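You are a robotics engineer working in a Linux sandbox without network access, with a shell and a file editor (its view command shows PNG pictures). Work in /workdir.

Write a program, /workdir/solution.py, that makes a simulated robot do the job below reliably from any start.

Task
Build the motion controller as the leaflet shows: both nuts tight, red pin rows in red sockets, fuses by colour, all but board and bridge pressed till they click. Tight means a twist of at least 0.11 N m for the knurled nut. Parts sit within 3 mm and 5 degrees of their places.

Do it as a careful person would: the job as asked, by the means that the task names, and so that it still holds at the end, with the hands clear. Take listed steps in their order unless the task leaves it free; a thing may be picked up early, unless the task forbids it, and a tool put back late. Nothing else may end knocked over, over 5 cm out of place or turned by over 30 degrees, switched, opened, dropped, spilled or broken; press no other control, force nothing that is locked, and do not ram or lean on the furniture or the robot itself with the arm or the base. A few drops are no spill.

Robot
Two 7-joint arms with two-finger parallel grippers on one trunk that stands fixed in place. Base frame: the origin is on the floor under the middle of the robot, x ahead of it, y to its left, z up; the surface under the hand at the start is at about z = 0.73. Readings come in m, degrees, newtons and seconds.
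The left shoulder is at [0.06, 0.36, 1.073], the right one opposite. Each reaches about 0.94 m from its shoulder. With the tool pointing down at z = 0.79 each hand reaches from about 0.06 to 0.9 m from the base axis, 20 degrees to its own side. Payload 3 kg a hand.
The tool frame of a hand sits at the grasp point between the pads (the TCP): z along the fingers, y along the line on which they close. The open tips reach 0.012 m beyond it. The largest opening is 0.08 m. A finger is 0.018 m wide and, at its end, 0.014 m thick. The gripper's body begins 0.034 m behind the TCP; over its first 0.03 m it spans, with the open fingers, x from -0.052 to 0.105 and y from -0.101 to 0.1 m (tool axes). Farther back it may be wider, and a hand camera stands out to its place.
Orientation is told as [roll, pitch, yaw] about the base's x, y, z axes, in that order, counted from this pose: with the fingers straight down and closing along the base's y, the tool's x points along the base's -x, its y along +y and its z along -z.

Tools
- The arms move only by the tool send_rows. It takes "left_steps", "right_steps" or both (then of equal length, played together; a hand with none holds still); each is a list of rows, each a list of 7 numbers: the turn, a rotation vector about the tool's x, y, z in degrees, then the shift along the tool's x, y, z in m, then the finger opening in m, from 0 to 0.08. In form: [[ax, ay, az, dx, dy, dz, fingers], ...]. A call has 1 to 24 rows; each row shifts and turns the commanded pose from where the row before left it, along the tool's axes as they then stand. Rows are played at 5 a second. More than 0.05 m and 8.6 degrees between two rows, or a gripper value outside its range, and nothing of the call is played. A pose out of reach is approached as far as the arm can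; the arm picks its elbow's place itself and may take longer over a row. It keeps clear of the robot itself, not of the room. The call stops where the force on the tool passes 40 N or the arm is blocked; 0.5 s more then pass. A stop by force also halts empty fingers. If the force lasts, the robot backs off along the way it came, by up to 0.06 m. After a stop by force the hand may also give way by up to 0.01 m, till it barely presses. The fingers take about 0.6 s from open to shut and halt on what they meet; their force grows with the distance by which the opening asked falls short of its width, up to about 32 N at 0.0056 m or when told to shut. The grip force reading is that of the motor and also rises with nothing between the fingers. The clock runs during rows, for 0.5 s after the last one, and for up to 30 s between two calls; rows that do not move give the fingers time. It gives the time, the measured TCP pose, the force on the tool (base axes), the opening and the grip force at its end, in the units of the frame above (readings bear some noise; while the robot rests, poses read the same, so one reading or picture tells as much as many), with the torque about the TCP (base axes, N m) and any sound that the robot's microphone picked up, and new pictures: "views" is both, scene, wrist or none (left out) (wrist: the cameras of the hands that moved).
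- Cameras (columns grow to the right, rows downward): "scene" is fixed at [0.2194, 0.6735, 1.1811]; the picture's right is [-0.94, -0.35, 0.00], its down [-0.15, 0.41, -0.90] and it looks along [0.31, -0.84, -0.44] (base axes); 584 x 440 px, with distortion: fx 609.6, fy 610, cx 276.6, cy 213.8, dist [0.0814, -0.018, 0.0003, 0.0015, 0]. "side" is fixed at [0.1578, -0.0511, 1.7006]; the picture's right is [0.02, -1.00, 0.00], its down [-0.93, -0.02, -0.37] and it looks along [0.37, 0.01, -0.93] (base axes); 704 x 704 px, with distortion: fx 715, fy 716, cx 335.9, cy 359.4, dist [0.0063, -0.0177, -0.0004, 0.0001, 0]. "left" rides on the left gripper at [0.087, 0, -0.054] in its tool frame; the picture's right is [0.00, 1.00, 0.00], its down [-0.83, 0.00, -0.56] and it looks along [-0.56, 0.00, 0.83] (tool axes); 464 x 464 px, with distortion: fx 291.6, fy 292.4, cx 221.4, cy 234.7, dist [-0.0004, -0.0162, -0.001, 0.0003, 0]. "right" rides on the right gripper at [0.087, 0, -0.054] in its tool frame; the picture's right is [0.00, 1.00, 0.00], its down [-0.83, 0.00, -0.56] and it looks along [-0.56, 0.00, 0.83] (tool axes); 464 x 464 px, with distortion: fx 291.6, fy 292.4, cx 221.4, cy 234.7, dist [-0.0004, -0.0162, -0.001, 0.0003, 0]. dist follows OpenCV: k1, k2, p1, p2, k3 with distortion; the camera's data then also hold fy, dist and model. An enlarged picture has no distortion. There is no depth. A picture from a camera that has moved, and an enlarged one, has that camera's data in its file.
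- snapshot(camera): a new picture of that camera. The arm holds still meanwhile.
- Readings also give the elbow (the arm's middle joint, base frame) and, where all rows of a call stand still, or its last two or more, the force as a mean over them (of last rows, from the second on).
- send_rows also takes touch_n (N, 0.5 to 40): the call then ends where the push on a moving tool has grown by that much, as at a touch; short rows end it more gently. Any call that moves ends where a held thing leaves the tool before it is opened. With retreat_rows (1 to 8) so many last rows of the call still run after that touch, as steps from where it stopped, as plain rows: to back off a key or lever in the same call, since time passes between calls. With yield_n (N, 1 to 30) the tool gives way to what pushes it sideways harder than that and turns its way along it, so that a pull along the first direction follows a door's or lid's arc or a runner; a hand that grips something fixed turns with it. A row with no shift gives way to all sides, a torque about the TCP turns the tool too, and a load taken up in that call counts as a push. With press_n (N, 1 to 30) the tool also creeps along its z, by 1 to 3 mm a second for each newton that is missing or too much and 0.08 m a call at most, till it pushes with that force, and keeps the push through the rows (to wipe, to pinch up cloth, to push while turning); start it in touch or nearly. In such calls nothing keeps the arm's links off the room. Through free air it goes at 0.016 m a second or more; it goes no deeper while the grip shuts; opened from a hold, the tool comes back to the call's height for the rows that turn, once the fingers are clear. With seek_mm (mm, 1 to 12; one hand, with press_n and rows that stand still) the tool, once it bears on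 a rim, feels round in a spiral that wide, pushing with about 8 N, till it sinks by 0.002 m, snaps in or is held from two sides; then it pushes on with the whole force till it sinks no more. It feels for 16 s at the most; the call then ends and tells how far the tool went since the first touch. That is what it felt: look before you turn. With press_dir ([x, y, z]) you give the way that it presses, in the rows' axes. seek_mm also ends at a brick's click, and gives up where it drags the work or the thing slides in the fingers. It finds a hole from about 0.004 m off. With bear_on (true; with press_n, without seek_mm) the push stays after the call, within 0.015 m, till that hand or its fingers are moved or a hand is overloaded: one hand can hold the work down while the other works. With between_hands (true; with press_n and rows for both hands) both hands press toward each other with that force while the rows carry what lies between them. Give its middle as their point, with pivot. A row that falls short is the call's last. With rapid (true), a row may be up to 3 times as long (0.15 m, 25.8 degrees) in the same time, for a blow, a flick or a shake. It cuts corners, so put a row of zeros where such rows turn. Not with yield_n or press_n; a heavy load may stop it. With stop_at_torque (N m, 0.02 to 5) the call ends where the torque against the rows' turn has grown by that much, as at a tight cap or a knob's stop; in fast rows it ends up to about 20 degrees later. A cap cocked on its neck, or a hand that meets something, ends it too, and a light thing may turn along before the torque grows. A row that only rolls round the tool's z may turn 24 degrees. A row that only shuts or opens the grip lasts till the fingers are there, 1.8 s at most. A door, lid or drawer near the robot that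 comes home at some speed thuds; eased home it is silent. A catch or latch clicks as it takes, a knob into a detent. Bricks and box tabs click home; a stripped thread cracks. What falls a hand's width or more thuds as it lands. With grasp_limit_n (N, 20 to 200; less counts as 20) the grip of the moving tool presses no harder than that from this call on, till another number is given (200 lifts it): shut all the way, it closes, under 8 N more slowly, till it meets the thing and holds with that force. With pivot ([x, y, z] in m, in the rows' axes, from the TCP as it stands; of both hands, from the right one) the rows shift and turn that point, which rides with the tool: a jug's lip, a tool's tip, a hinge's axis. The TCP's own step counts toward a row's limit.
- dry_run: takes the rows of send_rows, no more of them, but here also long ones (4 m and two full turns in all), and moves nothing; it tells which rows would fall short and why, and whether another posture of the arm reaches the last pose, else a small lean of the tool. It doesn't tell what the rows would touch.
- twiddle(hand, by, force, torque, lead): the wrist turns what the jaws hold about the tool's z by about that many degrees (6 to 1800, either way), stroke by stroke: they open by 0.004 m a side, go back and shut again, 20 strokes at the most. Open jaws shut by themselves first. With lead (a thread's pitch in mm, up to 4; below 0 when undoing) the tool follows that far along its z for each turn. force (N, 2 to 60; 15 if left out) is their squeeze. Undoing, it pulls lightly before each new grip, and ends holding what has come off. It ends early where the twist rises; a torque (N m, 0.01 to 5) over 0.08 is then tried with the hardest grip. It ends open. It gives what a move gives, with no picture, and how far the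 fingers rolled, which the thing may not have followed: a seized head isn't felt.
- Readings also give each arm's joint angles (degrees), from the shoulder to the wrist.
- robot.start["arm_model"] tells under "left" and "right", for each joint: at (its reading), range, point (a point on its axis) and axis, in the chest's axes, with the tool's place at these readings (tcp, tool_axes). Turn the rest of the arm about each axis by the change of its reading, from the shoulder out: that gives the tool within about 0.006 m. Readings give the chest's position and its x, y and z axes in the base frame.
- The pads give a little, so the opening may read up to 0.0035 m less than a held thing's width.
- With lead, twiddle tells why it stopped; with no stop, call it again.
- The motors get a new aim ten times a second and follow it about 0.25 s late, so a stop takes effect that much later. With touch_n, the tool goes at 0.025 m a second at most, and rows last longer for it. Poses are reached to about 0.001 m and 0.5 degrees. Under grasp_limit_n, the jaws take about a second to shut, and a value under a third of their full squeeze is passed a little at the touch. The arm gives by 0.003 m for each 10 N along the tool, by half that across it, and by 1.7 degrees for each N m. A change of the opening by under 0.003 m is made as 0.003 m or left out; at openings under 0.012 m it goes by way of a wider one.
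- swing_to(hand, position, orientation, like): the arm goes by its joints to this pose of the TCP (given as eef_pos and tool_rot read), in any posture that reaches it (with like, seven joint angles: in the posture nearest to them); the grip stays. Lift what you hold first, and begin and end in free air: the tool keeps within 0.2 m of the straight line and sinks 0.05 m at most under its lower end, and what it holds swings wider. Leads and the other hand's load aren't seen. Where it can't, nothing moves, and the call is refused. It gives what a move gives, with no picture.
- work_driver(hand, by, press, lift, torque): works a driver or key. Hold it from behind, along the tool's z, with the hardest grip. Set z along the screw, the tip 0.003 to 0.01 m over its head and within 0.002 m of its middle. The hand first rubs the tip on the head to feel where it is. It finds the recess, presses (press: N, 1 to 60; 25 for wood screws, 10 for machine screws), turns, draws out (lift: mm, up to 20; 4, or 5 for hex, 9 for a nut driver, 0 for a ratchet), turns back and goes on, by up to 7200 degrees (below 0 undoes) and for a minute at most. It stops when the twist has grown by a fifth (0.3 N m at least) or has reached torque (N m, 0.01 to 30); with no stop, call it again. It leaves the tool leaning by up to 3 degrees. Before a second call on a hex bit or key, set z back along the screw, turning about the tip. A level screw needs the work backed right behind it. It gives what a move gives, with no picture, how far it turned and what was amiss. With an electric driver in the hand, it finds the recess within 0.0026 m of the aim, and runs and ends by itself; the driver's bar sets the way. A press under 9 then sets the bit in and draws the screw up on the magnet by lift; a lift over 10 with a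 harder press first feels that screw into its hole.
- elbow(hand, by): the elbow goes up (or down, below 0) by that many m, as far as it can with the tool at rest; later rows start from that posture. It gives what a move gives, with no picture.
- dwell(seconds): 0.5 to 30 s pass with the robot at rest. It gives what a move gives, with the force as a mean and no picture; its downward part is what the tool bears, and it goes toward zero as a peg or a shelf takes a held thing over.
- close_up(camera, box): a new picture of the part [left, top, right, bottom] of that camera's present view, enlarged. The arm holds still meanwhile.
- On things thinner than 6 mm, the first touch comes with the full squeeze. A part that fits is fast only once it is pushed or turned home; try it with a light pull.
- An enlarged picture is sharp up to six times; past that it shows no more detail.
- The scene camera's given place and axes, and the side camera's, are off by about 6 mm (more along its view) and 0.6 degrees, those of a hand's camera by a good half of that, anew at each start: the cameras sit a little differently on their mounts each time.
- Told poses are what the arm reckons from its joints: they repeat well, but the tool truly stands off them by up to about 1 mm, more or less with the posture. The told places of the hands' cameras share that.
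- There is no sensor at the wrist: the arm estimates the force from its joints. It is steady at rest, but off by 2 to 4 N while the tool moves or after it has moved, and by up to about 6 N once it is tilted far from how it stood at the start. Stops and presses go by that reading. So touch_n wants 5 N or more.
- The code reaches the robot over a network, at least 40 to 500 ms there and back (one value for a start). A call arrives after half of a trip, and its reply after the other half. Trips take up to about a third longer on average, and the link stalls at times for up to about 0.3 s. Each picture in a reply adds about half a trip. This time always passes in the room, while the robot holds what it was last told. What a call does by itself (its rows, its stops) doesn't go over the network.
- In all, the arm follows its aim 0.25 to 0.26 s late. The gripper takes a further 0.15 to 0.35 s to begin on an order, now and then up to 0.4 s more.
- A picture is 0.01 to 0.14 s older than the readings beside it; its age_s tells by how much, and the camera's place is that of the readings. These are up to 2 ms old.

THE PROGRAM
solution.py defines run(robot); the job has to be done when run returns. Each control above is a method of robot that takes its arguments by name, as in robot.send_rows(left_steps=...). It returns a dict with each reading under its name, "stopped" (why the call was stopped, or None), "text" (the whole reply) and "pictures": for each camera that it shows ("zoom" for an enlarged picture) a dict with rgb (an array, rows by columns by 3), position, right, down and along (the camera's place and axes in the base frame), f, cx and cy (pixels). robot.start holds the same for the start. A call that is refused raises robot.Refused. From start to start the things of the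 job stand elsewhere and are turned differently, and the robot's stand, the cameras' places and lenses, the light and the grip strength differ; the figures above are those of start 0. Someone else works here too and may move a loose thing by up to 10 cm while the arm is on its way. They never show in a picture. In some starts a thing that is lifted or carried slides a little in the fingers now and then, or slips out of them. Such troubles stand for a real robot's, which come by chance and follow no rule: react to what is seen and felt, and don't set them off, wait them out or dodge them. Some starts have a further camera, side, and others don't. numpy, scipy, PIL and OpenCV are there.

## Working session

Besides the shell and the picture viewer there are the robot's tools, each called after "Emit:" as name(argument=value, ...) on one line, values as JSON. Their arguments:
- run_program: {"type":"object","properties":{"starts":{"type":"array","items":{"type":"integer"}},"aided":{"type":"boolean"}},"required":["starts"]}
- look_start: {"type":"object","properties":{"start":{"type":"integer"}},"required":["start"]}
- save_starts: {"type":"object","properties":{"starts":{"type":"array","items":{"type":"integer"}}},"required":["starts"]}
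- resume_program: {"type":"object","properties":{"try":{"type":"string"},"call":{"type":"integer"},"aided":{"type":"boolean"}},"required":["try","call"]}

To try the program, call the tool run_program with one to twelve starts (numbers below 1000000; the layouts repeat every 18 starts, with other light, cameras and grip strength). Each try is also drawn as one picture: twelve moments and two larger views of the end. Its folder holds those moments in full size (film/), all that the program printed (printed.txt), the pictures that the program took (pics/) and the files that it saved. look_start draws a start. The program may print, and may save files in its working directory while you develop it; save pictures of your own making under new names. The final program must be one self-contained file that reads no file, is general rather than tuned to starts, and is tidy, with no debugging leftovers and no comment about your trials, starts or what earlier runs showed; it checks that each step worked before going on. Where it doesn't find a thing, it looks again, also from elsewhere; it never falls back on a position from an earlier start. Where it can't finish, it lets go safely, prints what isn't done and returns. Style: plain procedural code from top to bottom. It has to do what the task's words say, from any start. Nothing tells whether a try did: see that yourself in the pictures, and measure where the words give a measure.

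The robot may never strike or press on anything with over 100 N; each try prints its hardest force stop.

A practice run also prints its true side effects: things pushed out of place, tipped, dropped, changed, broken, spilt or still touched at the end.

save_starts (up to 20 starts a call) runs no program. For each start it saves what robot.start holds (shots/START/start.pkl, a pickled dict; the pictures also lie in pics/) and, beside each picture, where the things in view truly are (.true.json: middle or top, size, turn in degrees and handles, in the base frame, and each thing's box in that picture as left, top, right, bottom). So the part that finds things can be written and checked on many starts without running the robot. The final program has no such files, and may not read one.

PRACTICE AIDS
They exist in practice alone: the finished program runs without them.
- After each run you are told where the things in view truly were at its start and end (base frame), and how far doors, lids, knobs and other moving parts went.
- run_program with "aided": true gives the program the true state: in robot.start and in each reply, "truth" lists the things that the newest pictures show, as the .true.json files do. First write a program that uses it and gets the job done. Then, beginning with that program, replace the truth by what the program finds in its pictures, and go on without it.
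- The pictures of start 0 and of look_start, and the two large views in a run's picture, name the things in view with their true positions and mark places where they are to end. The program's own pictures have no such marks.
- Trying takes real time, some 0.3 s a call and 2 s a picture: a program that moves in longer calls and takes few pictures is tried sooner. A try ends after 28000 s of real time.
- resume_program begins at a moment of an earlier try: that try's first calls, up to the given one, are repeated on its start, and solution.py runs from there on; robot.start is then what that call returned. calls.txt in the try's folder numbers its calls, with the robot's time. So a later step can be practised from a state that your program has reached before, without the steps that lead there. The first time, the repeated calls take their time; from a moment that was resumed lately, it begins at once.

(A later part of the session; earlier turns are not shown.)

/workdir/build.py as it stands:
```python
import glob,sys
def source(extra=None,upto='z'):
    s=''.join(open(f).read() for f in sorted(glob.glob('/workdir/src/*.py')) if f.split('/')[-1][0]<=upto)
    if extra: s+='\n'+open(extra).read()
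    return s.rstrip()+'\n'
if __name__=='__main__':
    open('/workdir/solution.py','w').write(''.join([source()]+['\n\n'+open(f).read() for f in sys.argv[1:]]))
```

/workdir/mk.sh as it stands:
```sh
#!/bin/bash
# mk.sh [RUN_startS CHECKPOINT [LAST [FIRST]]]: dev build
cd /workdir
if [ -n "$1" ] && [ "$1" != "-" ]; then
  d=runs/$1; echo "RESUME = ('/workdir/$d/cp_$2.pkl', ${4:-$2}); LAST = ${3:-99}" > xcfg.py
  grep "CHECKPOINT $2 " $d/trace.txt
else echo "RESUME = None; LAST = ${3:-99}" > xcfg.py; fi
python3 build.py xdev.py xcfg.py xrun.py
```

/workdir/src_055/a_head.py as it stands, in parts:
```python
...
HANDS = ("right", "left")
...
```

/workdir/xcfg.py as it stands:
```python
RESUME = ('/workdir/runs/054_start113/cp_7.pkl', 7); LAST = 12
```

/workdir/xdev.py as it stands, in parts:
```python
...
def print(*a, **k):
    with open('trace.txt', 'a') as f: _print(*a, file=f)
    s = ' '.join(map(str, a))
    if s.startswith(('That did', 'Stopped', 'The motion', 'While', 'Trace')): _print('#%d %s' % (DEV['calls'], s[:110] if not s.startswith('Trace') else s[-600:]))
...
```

```bash
cd /workdir && ls runs/056_start110 runs/056_start110/film; cat runs/056_start110/printed.txt | head; grep -c twiddle runs/056_start1*/calls.txt; cat > endv.py <<'E'
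import cv2,glob,sys,numpy as np
rows=[]
for d in sys.argv[1:]:
    d='runs/'+d
    z=sorted(glob.glob(d+'/pics/*_zoom.png'),key=lambda g:int(g.split('/')[-1].split('_')[0]))
    f=sorted(glob.glob(d+'/film/*'))
    ims=[cv2.imread(z[-4]),cv2.imread(z[-3]),cv2.imread(z[-1])]
    s=cv2.imread([g for g in f if g.endswith(('png','jpg'))][-1]); 
    ims=[cv2.resize(i,(300,300)) for i in ims]+[cv2.resize(s,(400,300))]
    r=np.hstack(ims); cv2.putText(r,d[5:],(5,20),0,0.6,(0,255,255),2); rows.append(r)
cv2.imwrite('v/a.jpg',np.vstack(rows))
E
python3 endv.py 056_start110 056_start112 056_start114 056_start115 056_start116
```

```text
runs/056_start110:
calls.txt
film
film.png
pics
printed.txt
solution.py

runs/056_start110/film:
00_0s.png
01_53s.png
02_89s.png
03_133s.png
04_217s.png
05_316s.png
06_500s.png
07_687s.png
08_905s.png
09_1058s.png
10_1241s.png
11_1394s.png
The motion controller is built.
runs/056_start110/calls.txt:2
runs/056_start112/calls.txt:2
runs/056_start114/calls.txt:2
runs/056_start115/calls.txt:2
runs/056_start116/calls.txt:2
```

View /workdir/v/a.jpg

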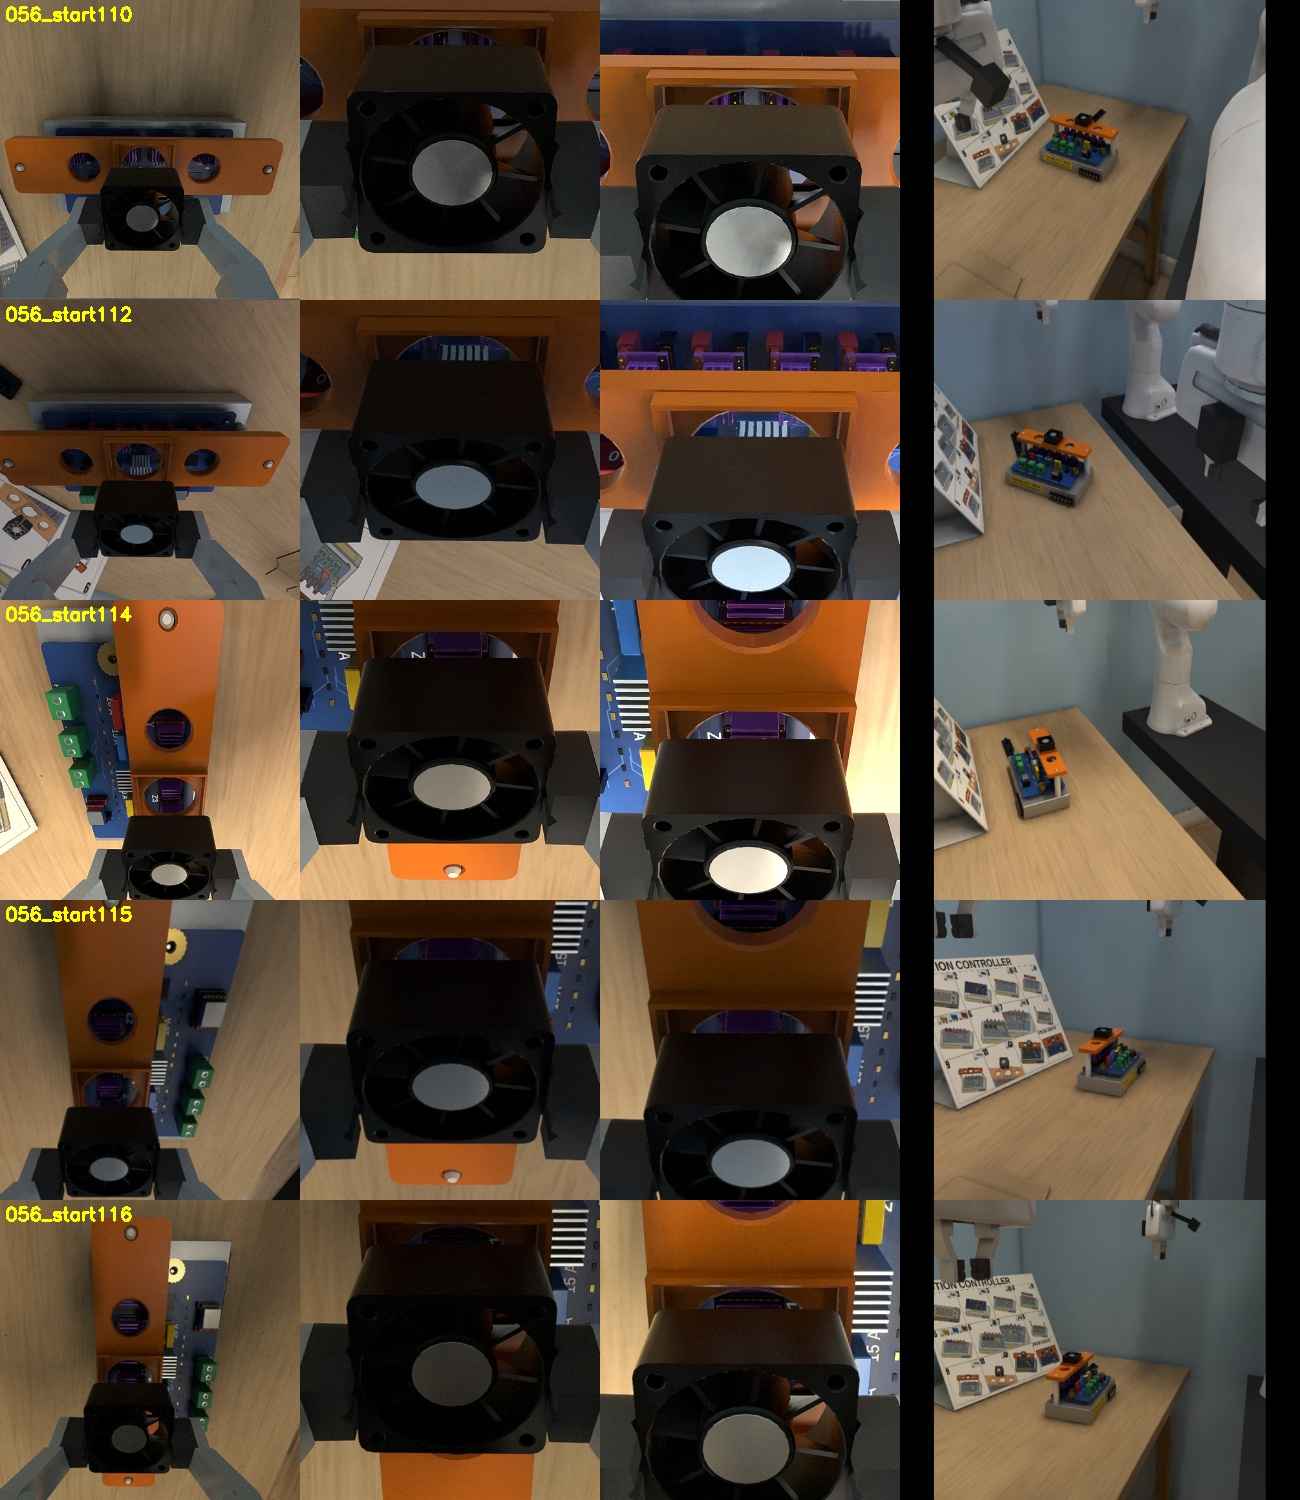

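Emit:
run_program(starts=[117,118,119,120,121])

```text
start 117: the program ran to its end; ended at 2193 s after 1029 calls; force stops 1, the hardest at 40 N; side effects: none; picture: runs/057_start117/film.png
truly, at the start (base frame, m): power supply middle [0.587, -0.182, 0.755], turned 2.0 degrees; control board middle [0.612, 0.091, 0.742], turned -91.0 degrees; fan bridge middle [0.409, -0.097, 0.736], turned -92.0 degrees; stepper driver middle [0.433, 0.168, 0.737], turned 26.0 degrees; stepper driver middle [0.722, -0.034, 0.737], turned -92.0 degrees; stepper driver middle [0.467, 0.012, 0.737], turned -147.0 degrees; stepper driver middle [0.611, -0.043, 0.737], turned -43.0 degrees; stepper driver middle [0.485, -0.071, 0.737], turned 153.0 degrees; stepper driver middle [0.396, 0.227, 0.737], turned 51.0 degrees; radio module middle [0.411, -0.244, 0.738], turned -79.0 degrees; ten amp fuse middle [0.598, -0.468, 0.733], turned 55.0 degrees; fifteen amp fuse middle [0.619, -0.337, 0.735], turned -131.0 degrees; twenty amp fuse middle [0.699, -0.329, 0.733], turned 39.0 degrees; terminal block middle [0.7, 0.064, 0.736], turned -149.0 degrees; terminal block middle [0.527, -0.446, 0.736], turned 65.0 degrees; terminal block middle [0.412, -0.425, 0.736], turned -161.0 degrees
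truly, at the end (base frame, m): power supply middle [0.587, -0.184, 0.755], turned 1.0 degrees; control board middle [0.587, -0.181, 0.782], turned 1.0 degrees; fan bridge middle [0.586, -0.151, 0.819], turned 1.0 degrees; stepper driver middle [0.598, -0.15, 0.787], turned 1.0 degrees; stepper driver middle [0.646, -0.149, 0.787], turned 1.0 degrees; stepper driver middle [0.55, -0.151, 0.787], turned 1.0 degrees; stepper driver middle [0.574, -0.151, 0.787], turned 1.0 degrees; stepper driver middle [0.526, -0.152, 0.787], turned 1.0 degrees; stepper driver middle [0.622, -0.149, 0.787], turned 1.0 degrees; radio module middle [0.632, -0.217, 0.783], turned 1.0 degrees; ten amp fuse middle [0.538, -0.186, 0.785], turned 2.0 degrees; fifteen amp fuse middle [0.562, -0.186, 0.785], turned 1.0 degrees; twenty amp fuse middle [0.617, -0.185, 0.785], turned 2.0 degrees; terminal block middle [0.586, -0.22, 0.785], turned 2.0 degrees; terminal block middle [0.532, -0.222, 0.785], turned 1.0 degrees; terminal block middle [0.559, -0.221, 0.785], turned 1.0 degrees
That did not work: the fingers missed the board.
That did not work: the driver has left the hand.
That did not work: the fingers missed the driver.
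That did not work: the fingers missed the driver.
That did not work: the bridge has left the hand.
That did not work: the bridge has left the hand.
The motion controller is built.

start 118: the program ran to its end; ended at 1373 s after 899 calls; force stops 0; side effects: none; picture: runs/057_start118/film.png
truly, at the start (base frame, m): power supply middle [0.733, -0.127, 0.755], turned -89.0 degrees; control board middle [0.746, 0.138, 0.742], turned 95.0 degrees; fan bridge middle [0.486, -0.19, 0.736], turned 101.0 degrees; stepper driver middle [0.528, 0.07, 0.737], turned 54.0 degrees; stepper driver middle [0.601, 0.033, 0.737], turned 51.0 degrees; stepper driver middle [0.562, -0.032, 0.737], turned 88.0 degrees; stepper driver middle [0.48, 0.146, 0.737], turned -129.0 degrees; stepper driver middle [0.549, 0.128, 0.737], turned -97.0 degrees; stepper driver middle [0.473, 0.224, 0.737], turned 82.0 degrees; radio module middle [0.646, -0.413, 0.738], turned -28.0 degrees; ten amp fuse middle [0.764, -0.463, 0.733], turned 35.0 degrees; fifteen amp fuse middle [0.665, -0.344, 0.733], turned 12.0 degrees; twenty amp fuse middle [0.788, -0.34, 0.733], turned 99.0 degrees; terminal block middle [0.492, -0.395, 0.736], turned 91.0 degrees; terminal block middle [0.639, -0.208, 0.736], turned -116.0 degrees; terminal block middle [0.628, -0.124, 0.736], turned -121.0 degrees
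truly, at the end (base frame, m): power supply middle [0.73, -0.128, 0.755], turned -90.0 degrees; control board middle [0.733, -0.128, 0.782], turned -90.0 degrees; fan bridge middle [0.763, -0.128, 0.819], turned 90.0 degrees; stepper driver middle [0.764, -0.116, 0.787], turned -90.0 degrees; stepper driver middle [0.764, -0.092, 0.787], turned -89.0 degrees; stepper driver middle [0.764, -0.068, 0.787], turned -90.0 degrees; stepper driver middle [0.764, -0.14, 0.787], turned -90.0 degrees; stepper driver middle [0.764, -0.164, 0.787], turned -90.0 degrees; stepper driver middle [0.764, -0.188, 0.787], turned -90.0 degrees; radio module middle [0.696, -0.172, 0.784], turned -90.0 degrees; ten amp fuse middle [0.729, -0.078, 0.785], turned 90.0 degrees; fifteen amp fuse middle [0.729, -0.102, 0.785], turned -90.0 degrees; twenty amp fuse middle [0.729, -0.157, 0.786], turned 90.0 degrees; terminal block middle [0.694, -0.072, 0.785], turned -90.0 degrees; terminal block middle [0.694, -0.126, 0.785], turned -90.0 degrees; terminal block middle [0.694, -0.099, 0.785], turned -90.0 degrees
That did not work: the right arm was stopped on its way: stopped (right hand): the held thing left the tool; the commanded pose is now the measured one.
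The motion controller is built.

start 119: the program ran to its end; ended at 1581 s after 933 calls; force stops 1, the hardest at 51 N; side effects: none; picture: runs/057_start119/film.png
truly, at the start (base frame, m): power supply middle [0.489, -0.106, 0.755], turned -13.0 degrees; control board middle [0.459, 0.089, 0.742], turned -84.0 degrees; fan bridge middle [0.33, -0.126, 0.736], turned -90.0 degrees; stepper driver middle [0.56, 0.057, 0.737], turned 91.0 degrees; stepper driver middle [0.319, 0.113, 0.737], turned 129.0 degrees; stepper driver middle [0.276, -0.115, 0.737], turned -9.0 degrees; stepper driver middle [0.298, 0.166, 0.737], turned -108.0 degrees; stepper driver middle [0.362, 0.179, 0.737], turned -145.0 degrees; stepper driver middle [0.484, 0.251, 0.737], turned 172.0 degrees; radio module middle [0.297, -0.326, 0.738], turned -42.0 degrees; ten amp fuse middle [0.598, -0.408, 0.733], turned -44.0 degrees; fifteen amp fuse middle [0.545, -0.245, 0.733], turned -75.0 degrees; twenty amp fuse middle [0.517, -0.378, 0.734], turned -78.0 degrees; terminal block middle [0.38, -0.422, 0.736], turned 153.0 degrees; terminal block middle [0.373, -0.473, 0.736], turned 73.0 degrees; terminal block middle [0.341, -0.306, 0.736], turned 177.0 degrees
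truly, at the end (base frame, m): power supply middle [0.489, -0.108, 0.755], turned -14.0 degrees; control board middle [0.489, -0.104, 0.782], turned -14.0 degrees; fan bridge middle [0.496, -0.076, 0.819], turned 166.0 degrees; stepper driver middle [0.462, -0.066, 0.787], turned -14.0 degrees; stepper driver middle [0.532, -0.083, 0.787], turned -14.0 degrees; stepper driver middle [0.439, -0.06, 0.787], turned -14.0 degrees; stepper driver middle [0.509, -0.077, 0.787], turned -14.0 degrees; stepper driver middle [0.485, -0.071, 0.787], turned -14.0 degrees; stepper driver middle [0.555, -0.089, 0.787], turned -14.0 degrees; radio module middle [0.524, -0.151, 0.783], turned -14.0 degrees; ten amp fuse middle [0.44, -0.096, 0.785], turned 166.0 degrees; fifteen amp fuse middle [0.464, -0.102, 0.785], turned 166.0 degrees; twenty amp fuse middle [0.518, -0.116, 0.785], turned -14.0 degrees; terminal block middle [0.452, -0.135, 0.785], turned -14.0 degrees; terminal block middle [0.426, -0.129, 0.785], turned -14.0 degrees; terminal block middle [0.478, -0.142, 0.785], turned -14.0 degrees
The motion controller is built.

start 120: the program ran to its end; ended at 1468 s after 890 calls; force stops 0; side effects: none; picture: runs/057_start120/film.png
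truly, at the start (base frame, m): power supply middle [0.459, -0.14, 0.755], turned -87.0 degrees; control board middle [0.486, 0.093, 0.742], turned -79.0 degrees; fan bridge middle [0.322, -0.148, 0.736], turned -88.0 degrees; stepper driver middle [0.346, 0.258, 0.737], turned -159.0 degrees; stepper driver middle [0.338, 0.164, 0.737], turned -81.0 degrees; stepper driver middle [0.259, -0.197, 0.737], turned -154.0 degrees; stepper driver middle [0.273, 0.175, 0.737], turned -178.0 degrees; stepper driver middle [0.373, 0.017, 0.737], turned -60.0 degrees; stepper driver middle [0.362, 0.08, 0.737], turned -166.0 degrees; radio module middle [0.274, -0.481, 0.738], turned -33.0 degrees; ten amp fuse middle [0.465, -0.468, 0.733], turned 13.0 degrees; fifteen amp fuse middle [0.514, -0.31, 0.745], turned -95.0 degrees; twenty amp fuse middle [0.557, -0.272, 0.733], turned 28.0 degrees; terminal block middle [0.563, -0.168, 0.736], turned 153.0 degrees; terminal block middle [0.341, -0.373, 0.736], turned 50.0 degrees; terminal block middle [0.578, -0.411, 0.736], turned 135.0 degrees
truly, at the end (base frame, m): power supply middle [0.458, -0.142, 0.755], turned -87.0 degrees; control board middle [0.461, -0.141, 0.782], turned -87.0 degrees; fan bridge middle [0.491, -0.14, 0.819], turned 93.0 degrees; stepper driver middle [0.492, -0.152, 0.787], turned -87.0 degrees; stepper driver middle [0.493, -0.176, 0.787], turned -87.0 degrees; stepper driver middle [0.489, -0.08, 0.787], turned -87.0 degrees; stepper driver middle [0.494, -0.2, 0.787], turned -88.0 degrees; stepper driver middle [0.49, -0.104, 0.787], turned -88.0 degrees; stepper driver middle [0.491, -0.128, 0.787], turned -88.0 degrees; radio module middle [0.426, -0.187, 0.783], turned -87.0 degrees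; ten amp fuse middle [0.454, -0.092, 0.785], turned 93.0 degrees; fifteen amp fuse middle [0.456, -0.116, 0.785], turned 93.0 degrees; twenty amp fuse middle [0.458, -0.172, 0.785], turned 92.0 degrees; terminal block middle [0.42, -0.114, 0.785], turned -87.0 degrees; terminal block middle [0.422, -0.141, 0.785], turned -87.0 degrees; terminal block middle [0.419, -0.087, 0.785], turned -87.0 degrees
That did not work: the blue fuse has left the hand.
That did not work: the right arm was stopped on its way: stopped (right hand): the held thing left the tool; the commanded pose is now the measured one.
The motion controller is built.

start 121: the program ran to its end; ended at 1341 s after 861 calls; force stops 0; side effects: none; picture: runs/057_start121/film.png
truly, at the start (base frame, m): power supply middle [0.69, -0.142, 0.755], turned -74.0 degrees; control board middle [0.674, 0.098, 0.742], turned -86.0 degrees; fan bridge middle [0.525, -0.13, 0.736], turned -90.0 degrees; stepper driver middle [0.58, 0.014, 0.737], turned 163.0 degrees; stepper driver middle [0.474, -0.183, 0.737], turned 52.0 degrees; stepper driver middle [0.533, 0.091, 0.737], turned -174.0 degrees; stepper driver middle [0.509, 0.149, 0.737], turned -130.0 degrees; stepper driver middle [0.776, 0.192, 0.737], turned 96.0 degrees; stepper driver middle [0.5, 0.248, 0.737], turned -159.0 degrees; radio module middle [0.457, -0.069, 0.738], turned -143.0 degrees; ten amp fuse middle [0.747, -0.475, 0.733], turned -115.0 degrees; fifteen amp fuse middle [0.715, -0.326, 0.733], turned -165.0 degrees; twenty amp fuse middle [0.8, -0.363, 0.733], turned -137.0 degrees; terminal block middle [0.69, -0.468, 0.736], turned -108.0 degrees; terminal block middle [0.785, -0.291, 0.736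], turned -50.0 degrees; terminal block middle [0.611, -0.417, 0.736], turned -24.0 degrees
truly, at the end (base frame, m): power supply middle [0.686, -0.145, 0.755], turned -75.0 degrees; control board middle [0.689, -0.145, 0.782], turned -76.0 degrees; fan bridge middle [0.719, -0.137, 0.819], turned -75.0 degrees; stepper driver middle [0.711, -0.102, 0.787], turned -76.0 degrees; stepper driver middle [0.705, -0.079, 0.787], turned -76.0 degrees; stepper driver middle [0.722, -0.148, 0.787], turned -75.0 degrees; stepper driver middle [0.717, -0.125, 0.787], turned -75.0 degrees; stepper driver middle [0.734, -0.195, 0.787], turned -76.0 degrees; stepper driver middle [0.728, -0.172, 0.787], turned -76.0 degrees; radio module middle [0.665, -0.196, 0.783], turned -76.0 degrees; ten amp fuse middle [0.673, -0.097, 0.785], turned -75.0 degrees; fifteen amp fuse middle [0.679, -0.12, 0.785], turned 104.0 degrees; twenty amp fuse middle [0.693, -0.175, 0.785], turned 103.0 degrees; terminal block middle [0.644, -0.126, 0.785], turned -76.0 degrees; terminal block middle [0.651, -0.152, 0.785], turned -76.0 degrees; terminal block middle [0.638, -0.1, 0.785], turned -76.0 degrees
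The motion controller is built.
```

```bash
cd /workdir && md5sum solution.py runs/05[67]_*/solution.py | awk '{print $1}' | sort | uniq -c; grep -c twiddle runs/057_start1*/calls.txt; python3 endv.py 057_start117 057_start118 057_start119 057_start120 057_start121
```

```text
     11 272d20a917223aecfe68f1e8ba06b533
runs/057_start117/calls.txt:3
runs/057_start118/calls.txt:2
runs/057_start119/calls.txt:3
runs/057_start120/calls.txt:2
runs/057_start121/calls.txt:2
```

View /workdir/v/a.jpg

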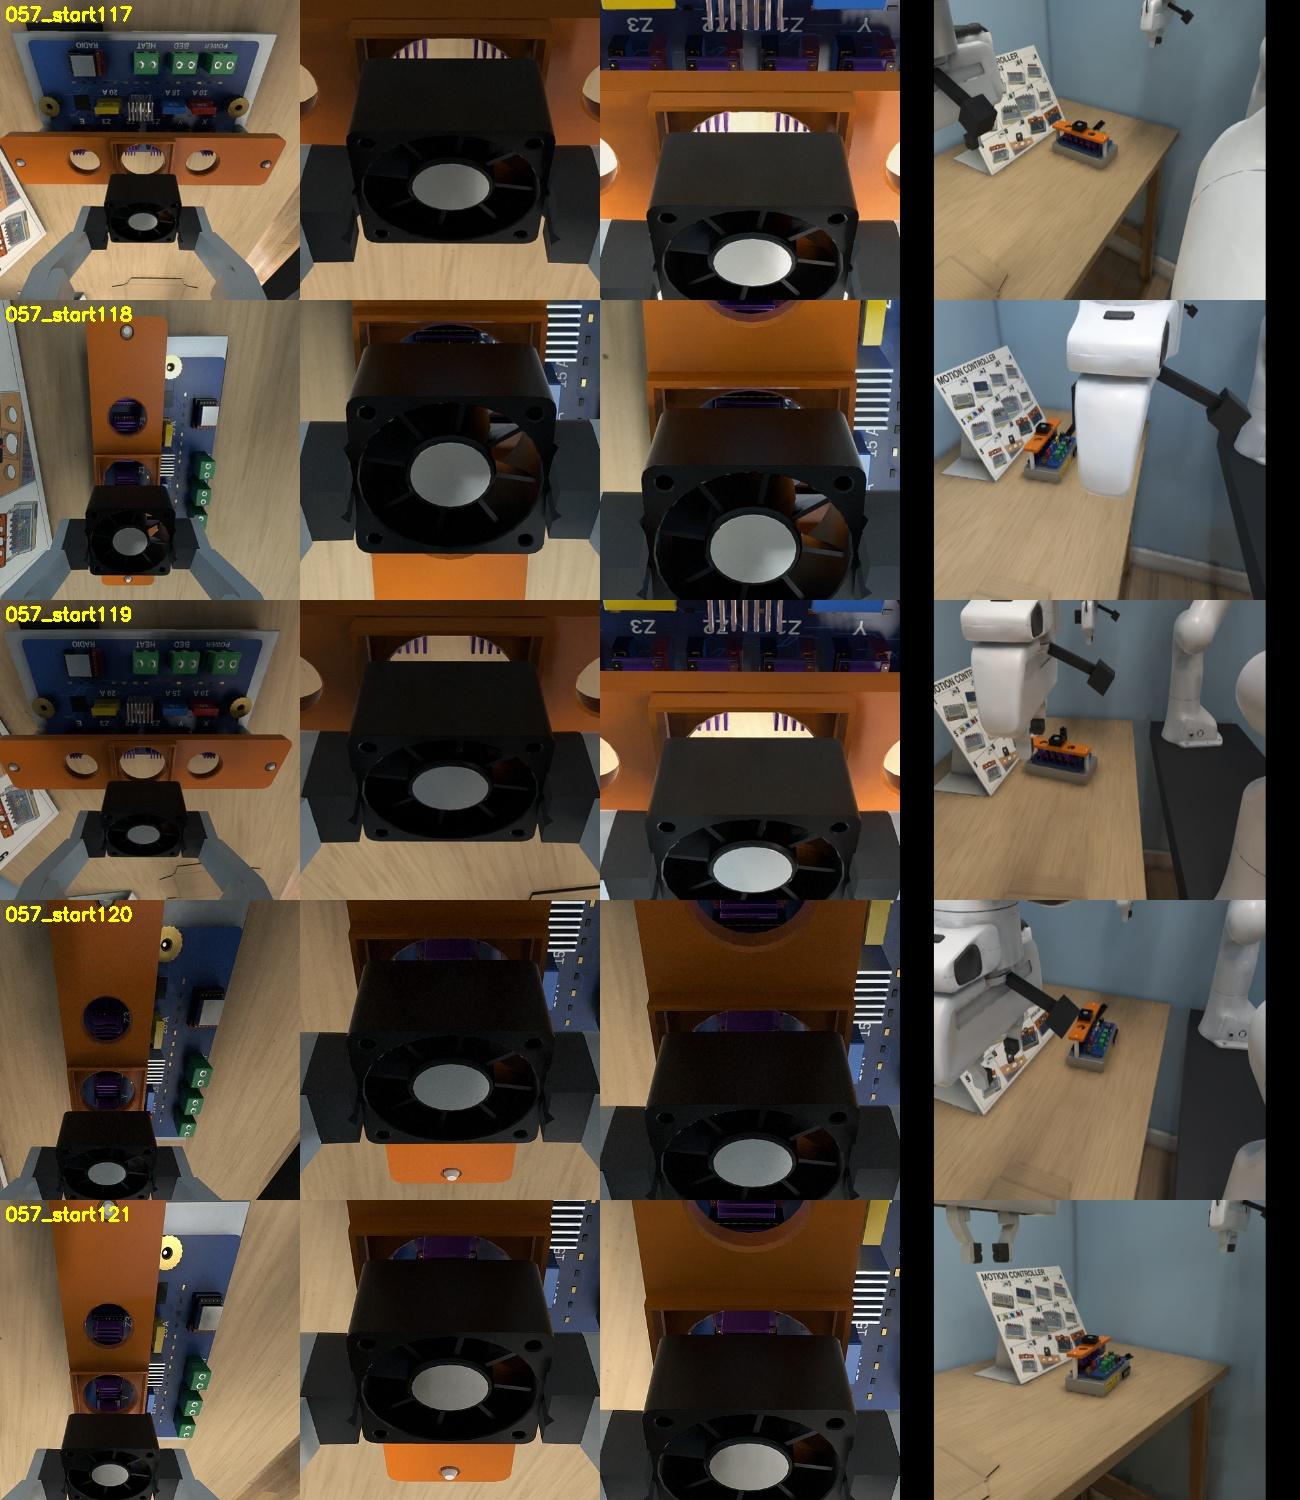

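```bash
cd /workdir && python3 - <<'E'
import numpy as np
R={110:((.519,-.086,-179),[(.46,-.12),(.484,-.12),(.508,-.12),(.532,-.119),(.58,-.118),(.556,-.119)],(.475,-.052),[(.57,-.083),(.546,-.084),(.49,-.085)],[(.521,-.049),(.575,-.048),(.548,-.049)],(.52,-.088),(.519,-.119)),
112:((.491,-.127,133),[(.491,-.177),(.475,-.16),(.442,-.125),(.426,-.107),(.458,-.142),(.508,-.195)],(.486,-.072),[(.527,-.164),(.51,-.146),(.472,-.106)],[(.537,-.124),(.556,-.144),(.519,-.105)],(.489,-.13),(.467,-.15)),
114:((.563,-.249,88),[(.529,-.235),(.528,-.259),(.531,-.187),(.53,-.211),(.527,-.307),(.528,-.283)],(.599,-.206),[(.562,-.299),(.563,-.275),(.565,-.219)],[(.599,-.252),(.597,-.306),(.598,-.279)],(.56,-.249),(.53,-.248)),
115:((.498,-.194,-88),[(.53,-.132),(.534,-.252),(.534,-.228),(.531,-.156),(.532,-.18),(.533,-.204)],(.466,-.239),[(.496,-.144),(.496,-.168),(.498,-.224)],[(.461,-.166),(.46,-.139),(.462,-.193)],(.501,-.193),(.531,-.192)),
116:((.547,-.116,-85),[(.582,-.125),(.58,-.102),(.584,-.149),(.578,-.078),(.576,-.054),(.586,-.173)],(.517,-.163),[(.542,-.067),(.544,-.09),(.549,-.146)],[(.511,-.118),(.506,-.064),(.509,-.091)],(.55,-.116),(.58,-.113)),
117:((.587,-.184,1),[(.598,-.15),(.646,-.149),(.55,-.151),(.574,-.151),(.526,-.152),(.622,-.149)],(.632,-.217),[(.538,-.186),(.562,-.186),(.617,-.185)],[(.586,-.22),(.532,-.222),(.559,-.221)],(.587,-.181),(.586,-.151)),
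118:((.73,-.128,-90),[(.764,-.116),(.764,-.092),(.764,-.068),(.764,-.14),(.764,-.164),(.764,-.188)],(.696,-.172),[(.729,-.078),(.729,-.102),(.729,-.157)],[(.694,-.072),(.694,-.126),(.694,-.099)],(.733,-.128),(.763,-.128)),
119:((.489,-.108,-14),[(.462,-.066),(.532,-.083),(.439,-.06),(.509,-.077),(.485,-.071),(.555,-.089)],(.524,-.151),[(.44,-.096),(.464,-.102),(.518,-.116)],[(.452,-.135),(.426,-.129),(.478,-.142)],(.489,-.104),(.496,-.076)),
120:((.458,-.142,-87),[(.492,-.152),(.493,-.176),(.489,-.08),(.494,-.2),(.49,-.104),(.491,-.128)],(.426,-.187),[(.454,-.092),(.456,-.116),(.458,-.172)],[(.42,-.114),(.422,-.141),(.419,-.087)],(.461,-.141),(.491,-.14)),
121:((.686,-.145,-75),[(.711,-.102),(.705,-.079),(.722,-.148),(.717,-.125),(.734,-.195),(.728,-.172)],(.665,-.196),[(.673,-.097),(.679,-.12),(.693,-.175)],[(.644,-.126),(.651,-.152),(.638,-.1)],(.689,-.145),(.719,-.137))}
for n,(p,dr,ra,fu,bl,bo,br) in R.items():
    a=np.radians(p[2]); M=np.array([[np.cos(a),-np.sin(a)],[np.sin(a),np.cos(a)]]); L=lambda q:(np.array(q)-p[:2])@M*1000-(0,3)
    got=np.vstack([sorted(L(dr).tolist()),[L(ra)],L(fu),sorted(L(bl).tolist()),[L(bo)],[L(br)]])
    want=np.array([(x,31) for x in range(-60,61,24)]+[(44,-37),(-50,-4),(-26,-4),(30,-4),(-56,-39),(-29,-39),(-2,-39),(0,0),(0,30)])
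    print(n,'worst off %.1f mm'%np.linalg.norm(got-want,axis=1).max())
E
grep -v "close_up\|swing_to\|send_rows" runs/057_start119/calls.txt | head; sed -n 40,80p runs/057_start117/calls.txt | tr '\n' ';'
```

```text
110 worst off 1.5 mm
112 worst off 1.8 mm
114 worst off 1.0 mm
115 worst off 1.1 mm
116 worst off 0.9 mm
117 worst off 1.1 mm
118 worst off 1.0 mm
119 worst off 1.3 mm
120 worst off 1.1 mm
121 worst off 1.8 mm
97 177.3 s twiddle
108 225.3 s twiddle
157 365.9 s twiddle
40 73.2 s swing_to;41 73.7 s close_up;42 105.8 s send_rows;43 108.8 s swing_to;44 109.3 s close_up;45 111.2 s send_rows;46 111.9 s close_up;47 114.1 s send_rows;48 115.8 s send_rows;49 117.4 s send_rows;50 119.2 s send_rows;51 122.2 s swing_to;52 123.4 s send_rows;53 125.8 s swing_to;54 127.8 s send_rows;55 128.3 s close_up;56 129.2 s close_up;57 130.0 s close_up;58 133.3 s swing_to;59 133.9 s close_up;60 134.7 s close_up;61 135.5 s close_up;62 139.8 s swing_to;63 140.3 s close_up;64 143.5 s swing_to;65 144.0 s close_up;66 151.5 s send_rows;67 155.8 s swing_to;68 156.3 s close_up;69 158.2 s send_rows;70 158.7 s close_up;71 161.1 s send_rows;72 162.7 s send_rows;73 165.1 s send_rows;74 165.6 s close_up;75 170.2 s swing_to;76 171.8 s send_rows;77 172.3 s close_up;78 173.4 s close_up;79 176.1 s send_rows;80 177.9 s send_rows;
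```

```bash
cd /workdir && ./mk.sh && cat xcfg.py
```

```text
RESUME = None; LAST = 99
```

Emit:
resume_program(try="057_start119", call=0)

```text
refused: call: 1 to 930 in that try
```

```bash
cd /workdir && python3 build.py && md5sum solution.py solution_055.py; ls runs | tail -2
```

```text
272d20a917223aecfe68f1e8ba06b533  solution.py
272d20a917223aecfe68f1e8ba06b533  solution_055.py
057_start120
057_start121
```

```bash
cd /workdir && head -3 runs/057_start119/calls.txt && cat > xsnap.py <<'E'
_begin = begin
def begin(robot):
    if 'left' not in (robot.start.get('pictures') or {}):
        robot.start = dict(robot.start, pictures={h: robot._r.snapshot(camera=h)['pictures'][h] for h in HANDS})
    _begin(robot)
E
echo "RESUME = None; LAST = 99" > xcfg.py; python3 build.py xdev.py xcfg.py xsnap.py xrun.py && python3 -c "import solution"
```

```text
1 2.3 s swing_to
2 4.1 s swing_to
3 4.2 s close_up
```

Emit:
resume_program(try="057_start119", call=1)

```text
start 119: the program ran to its end; ended at 1493 s after 894 calls; force stops 0; side effects: none; picture: runs/058_start119/film.png
truly, at the start (base frame, m): power supply middle [0.489, -0.106, 0.755], turned -13.0 degrees; control board middle [0.459, 0.089, 0.742], turned -84.0 degrees; fan bridge middle [0.33, -0.126, 0.736], turned -90.0 degrees; stepper driver middle [0.56, 0.057, 0.737], turned 91.0 degrees; stepper driver middle [0.319, 0.113, 0.737], turned 129.0 degrees; stepper driver middle [0.276, -0.115, 0.737], turned -9.0 degrees; stepper driver middle [0.298, 0.166, 0.737], turned -108.0 degrees; stepper driver middle [0.362, 0.179, 0.737], turned -145.0 degrees; stepper driver middle [0.484, 0.251, 0.737], turned 172.0 degrees; radio module middle [0.297, -0.326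, 0.738], turned -42.0 degrees; ten amp fuse middle [0.598, -0.408, 0.733], turned -44.0 degrees; fifteen amp fuse middle [0.545, -0.245, 0.733], turned -75.0 degrees; twenty amp fuse middle [0.517, -0.378, 0.734], turned -78.0 degrees; terminal block middle [0.38, -0.422, 0.736], turned 153.0 degrees; terminal block middle [0.373, -0.473, 0.736], turned 73.0 degrees; terminal block middle [0.341, -0.306, 0.736], turned 177.0 degrees
truly, at the end (base frame, m): power supply middle [0.49, -0.106, 0.755], turned -13.0 degrees; control board middle [0.491, -0.103, 0.782], turned -13.0 degrees; fan bridge middle [0.498, -0.074, 0.819], turned 167.0 degrees; stepper driver middle [0.463, -0.065, 0.787], turned -13.0 degrees; stepper driver middle [0.533, -0.081, 0.787], turned -13.0 degrees; stepper driver middle [0.44, -0.059, 0.787], turned -13.0 degrees; stepper driver middle [0.51, -0.076, 0.787], turned -13.0 degrees; stepper driver middle [0.487, -0.07, 0.787], turned -13.0 degrees; stepper driver middle [0.557, -0.087, 0.787], turned -13.0 degrees; radio module middle [0.526, -0.149, 0.783], turned -13.0 degrees; ten amp fuse middle [0.442, -0.096, 0.785], turned 168.0 degrees; fifteen amp fuse middle [0.465, -0.101, 0.785], turned 167.0 degrees; twenty amp fuse middle [0.52, -0.114, 0.786], turned -13.0 degrees; terminal block middle [0.454, -0.135, 0.785], turned -13.0 degrees; terminal block middle [0.428, -0.128, 0.785], turned -13.0 degrees; terminal block middle [0.48, -0.141, 0.785], turned -13.0 degrees
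#887 The motion controller is built.
```

```bash
cd /workdir && python3 build.py && md5sum solution.py solution_055.py; ls runs | tail -2; grep -B14 -A6 "passed its limit" runs/058_start119/trace.txt | cut -c1-170
```

```text
272d20a917223aecfe68f1e8ba06b533  solution.py
272d20a917223aecfe68f1e8ba06b533  solution_055.py
057_start121
058_start119
```

```bash
cd /workdir && cmp solution.py runs/057_start121/solution.py && echo "same as the file of the last ten tries" && tail -16 solution.py && cat runs/05[67]_*/printed.txt | cut -c1-100 | sort | uniq -c
```

```text
same as the file of the last ten tries


def run(robot):
    begin(robot)
    done = 0
    try:
        for action in (survey, find_controller, make_room):
            persist(action)
        for step in range(len(STEPS)):
            persist(carry_out, step)
            done += 1
    except Trouble as trouble:
        print(f"Stopped: {trouble}.")
    clear_hands()
    undone = state["undone"] + [kind for kind, _ in STEPS[done:]]
    print("Not done: " + ", ".join(undone) + "." if undone else "The motion controller is built.")
      1 That did not work: the block has left the hand.
      1 That did not work: the blue fuse has left the hand.
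      2 That did not work: the bridge has left the hand.
      1 That did not work: the driver has left the hand.
      1 That did not work: the fingers missed the board.
      2 That did not work: the fingers missed the driver.
      4 That did not work: the right arm was stopped on its way: stopped (right hand): the held thing left t
     10 The motion controller is built.
```

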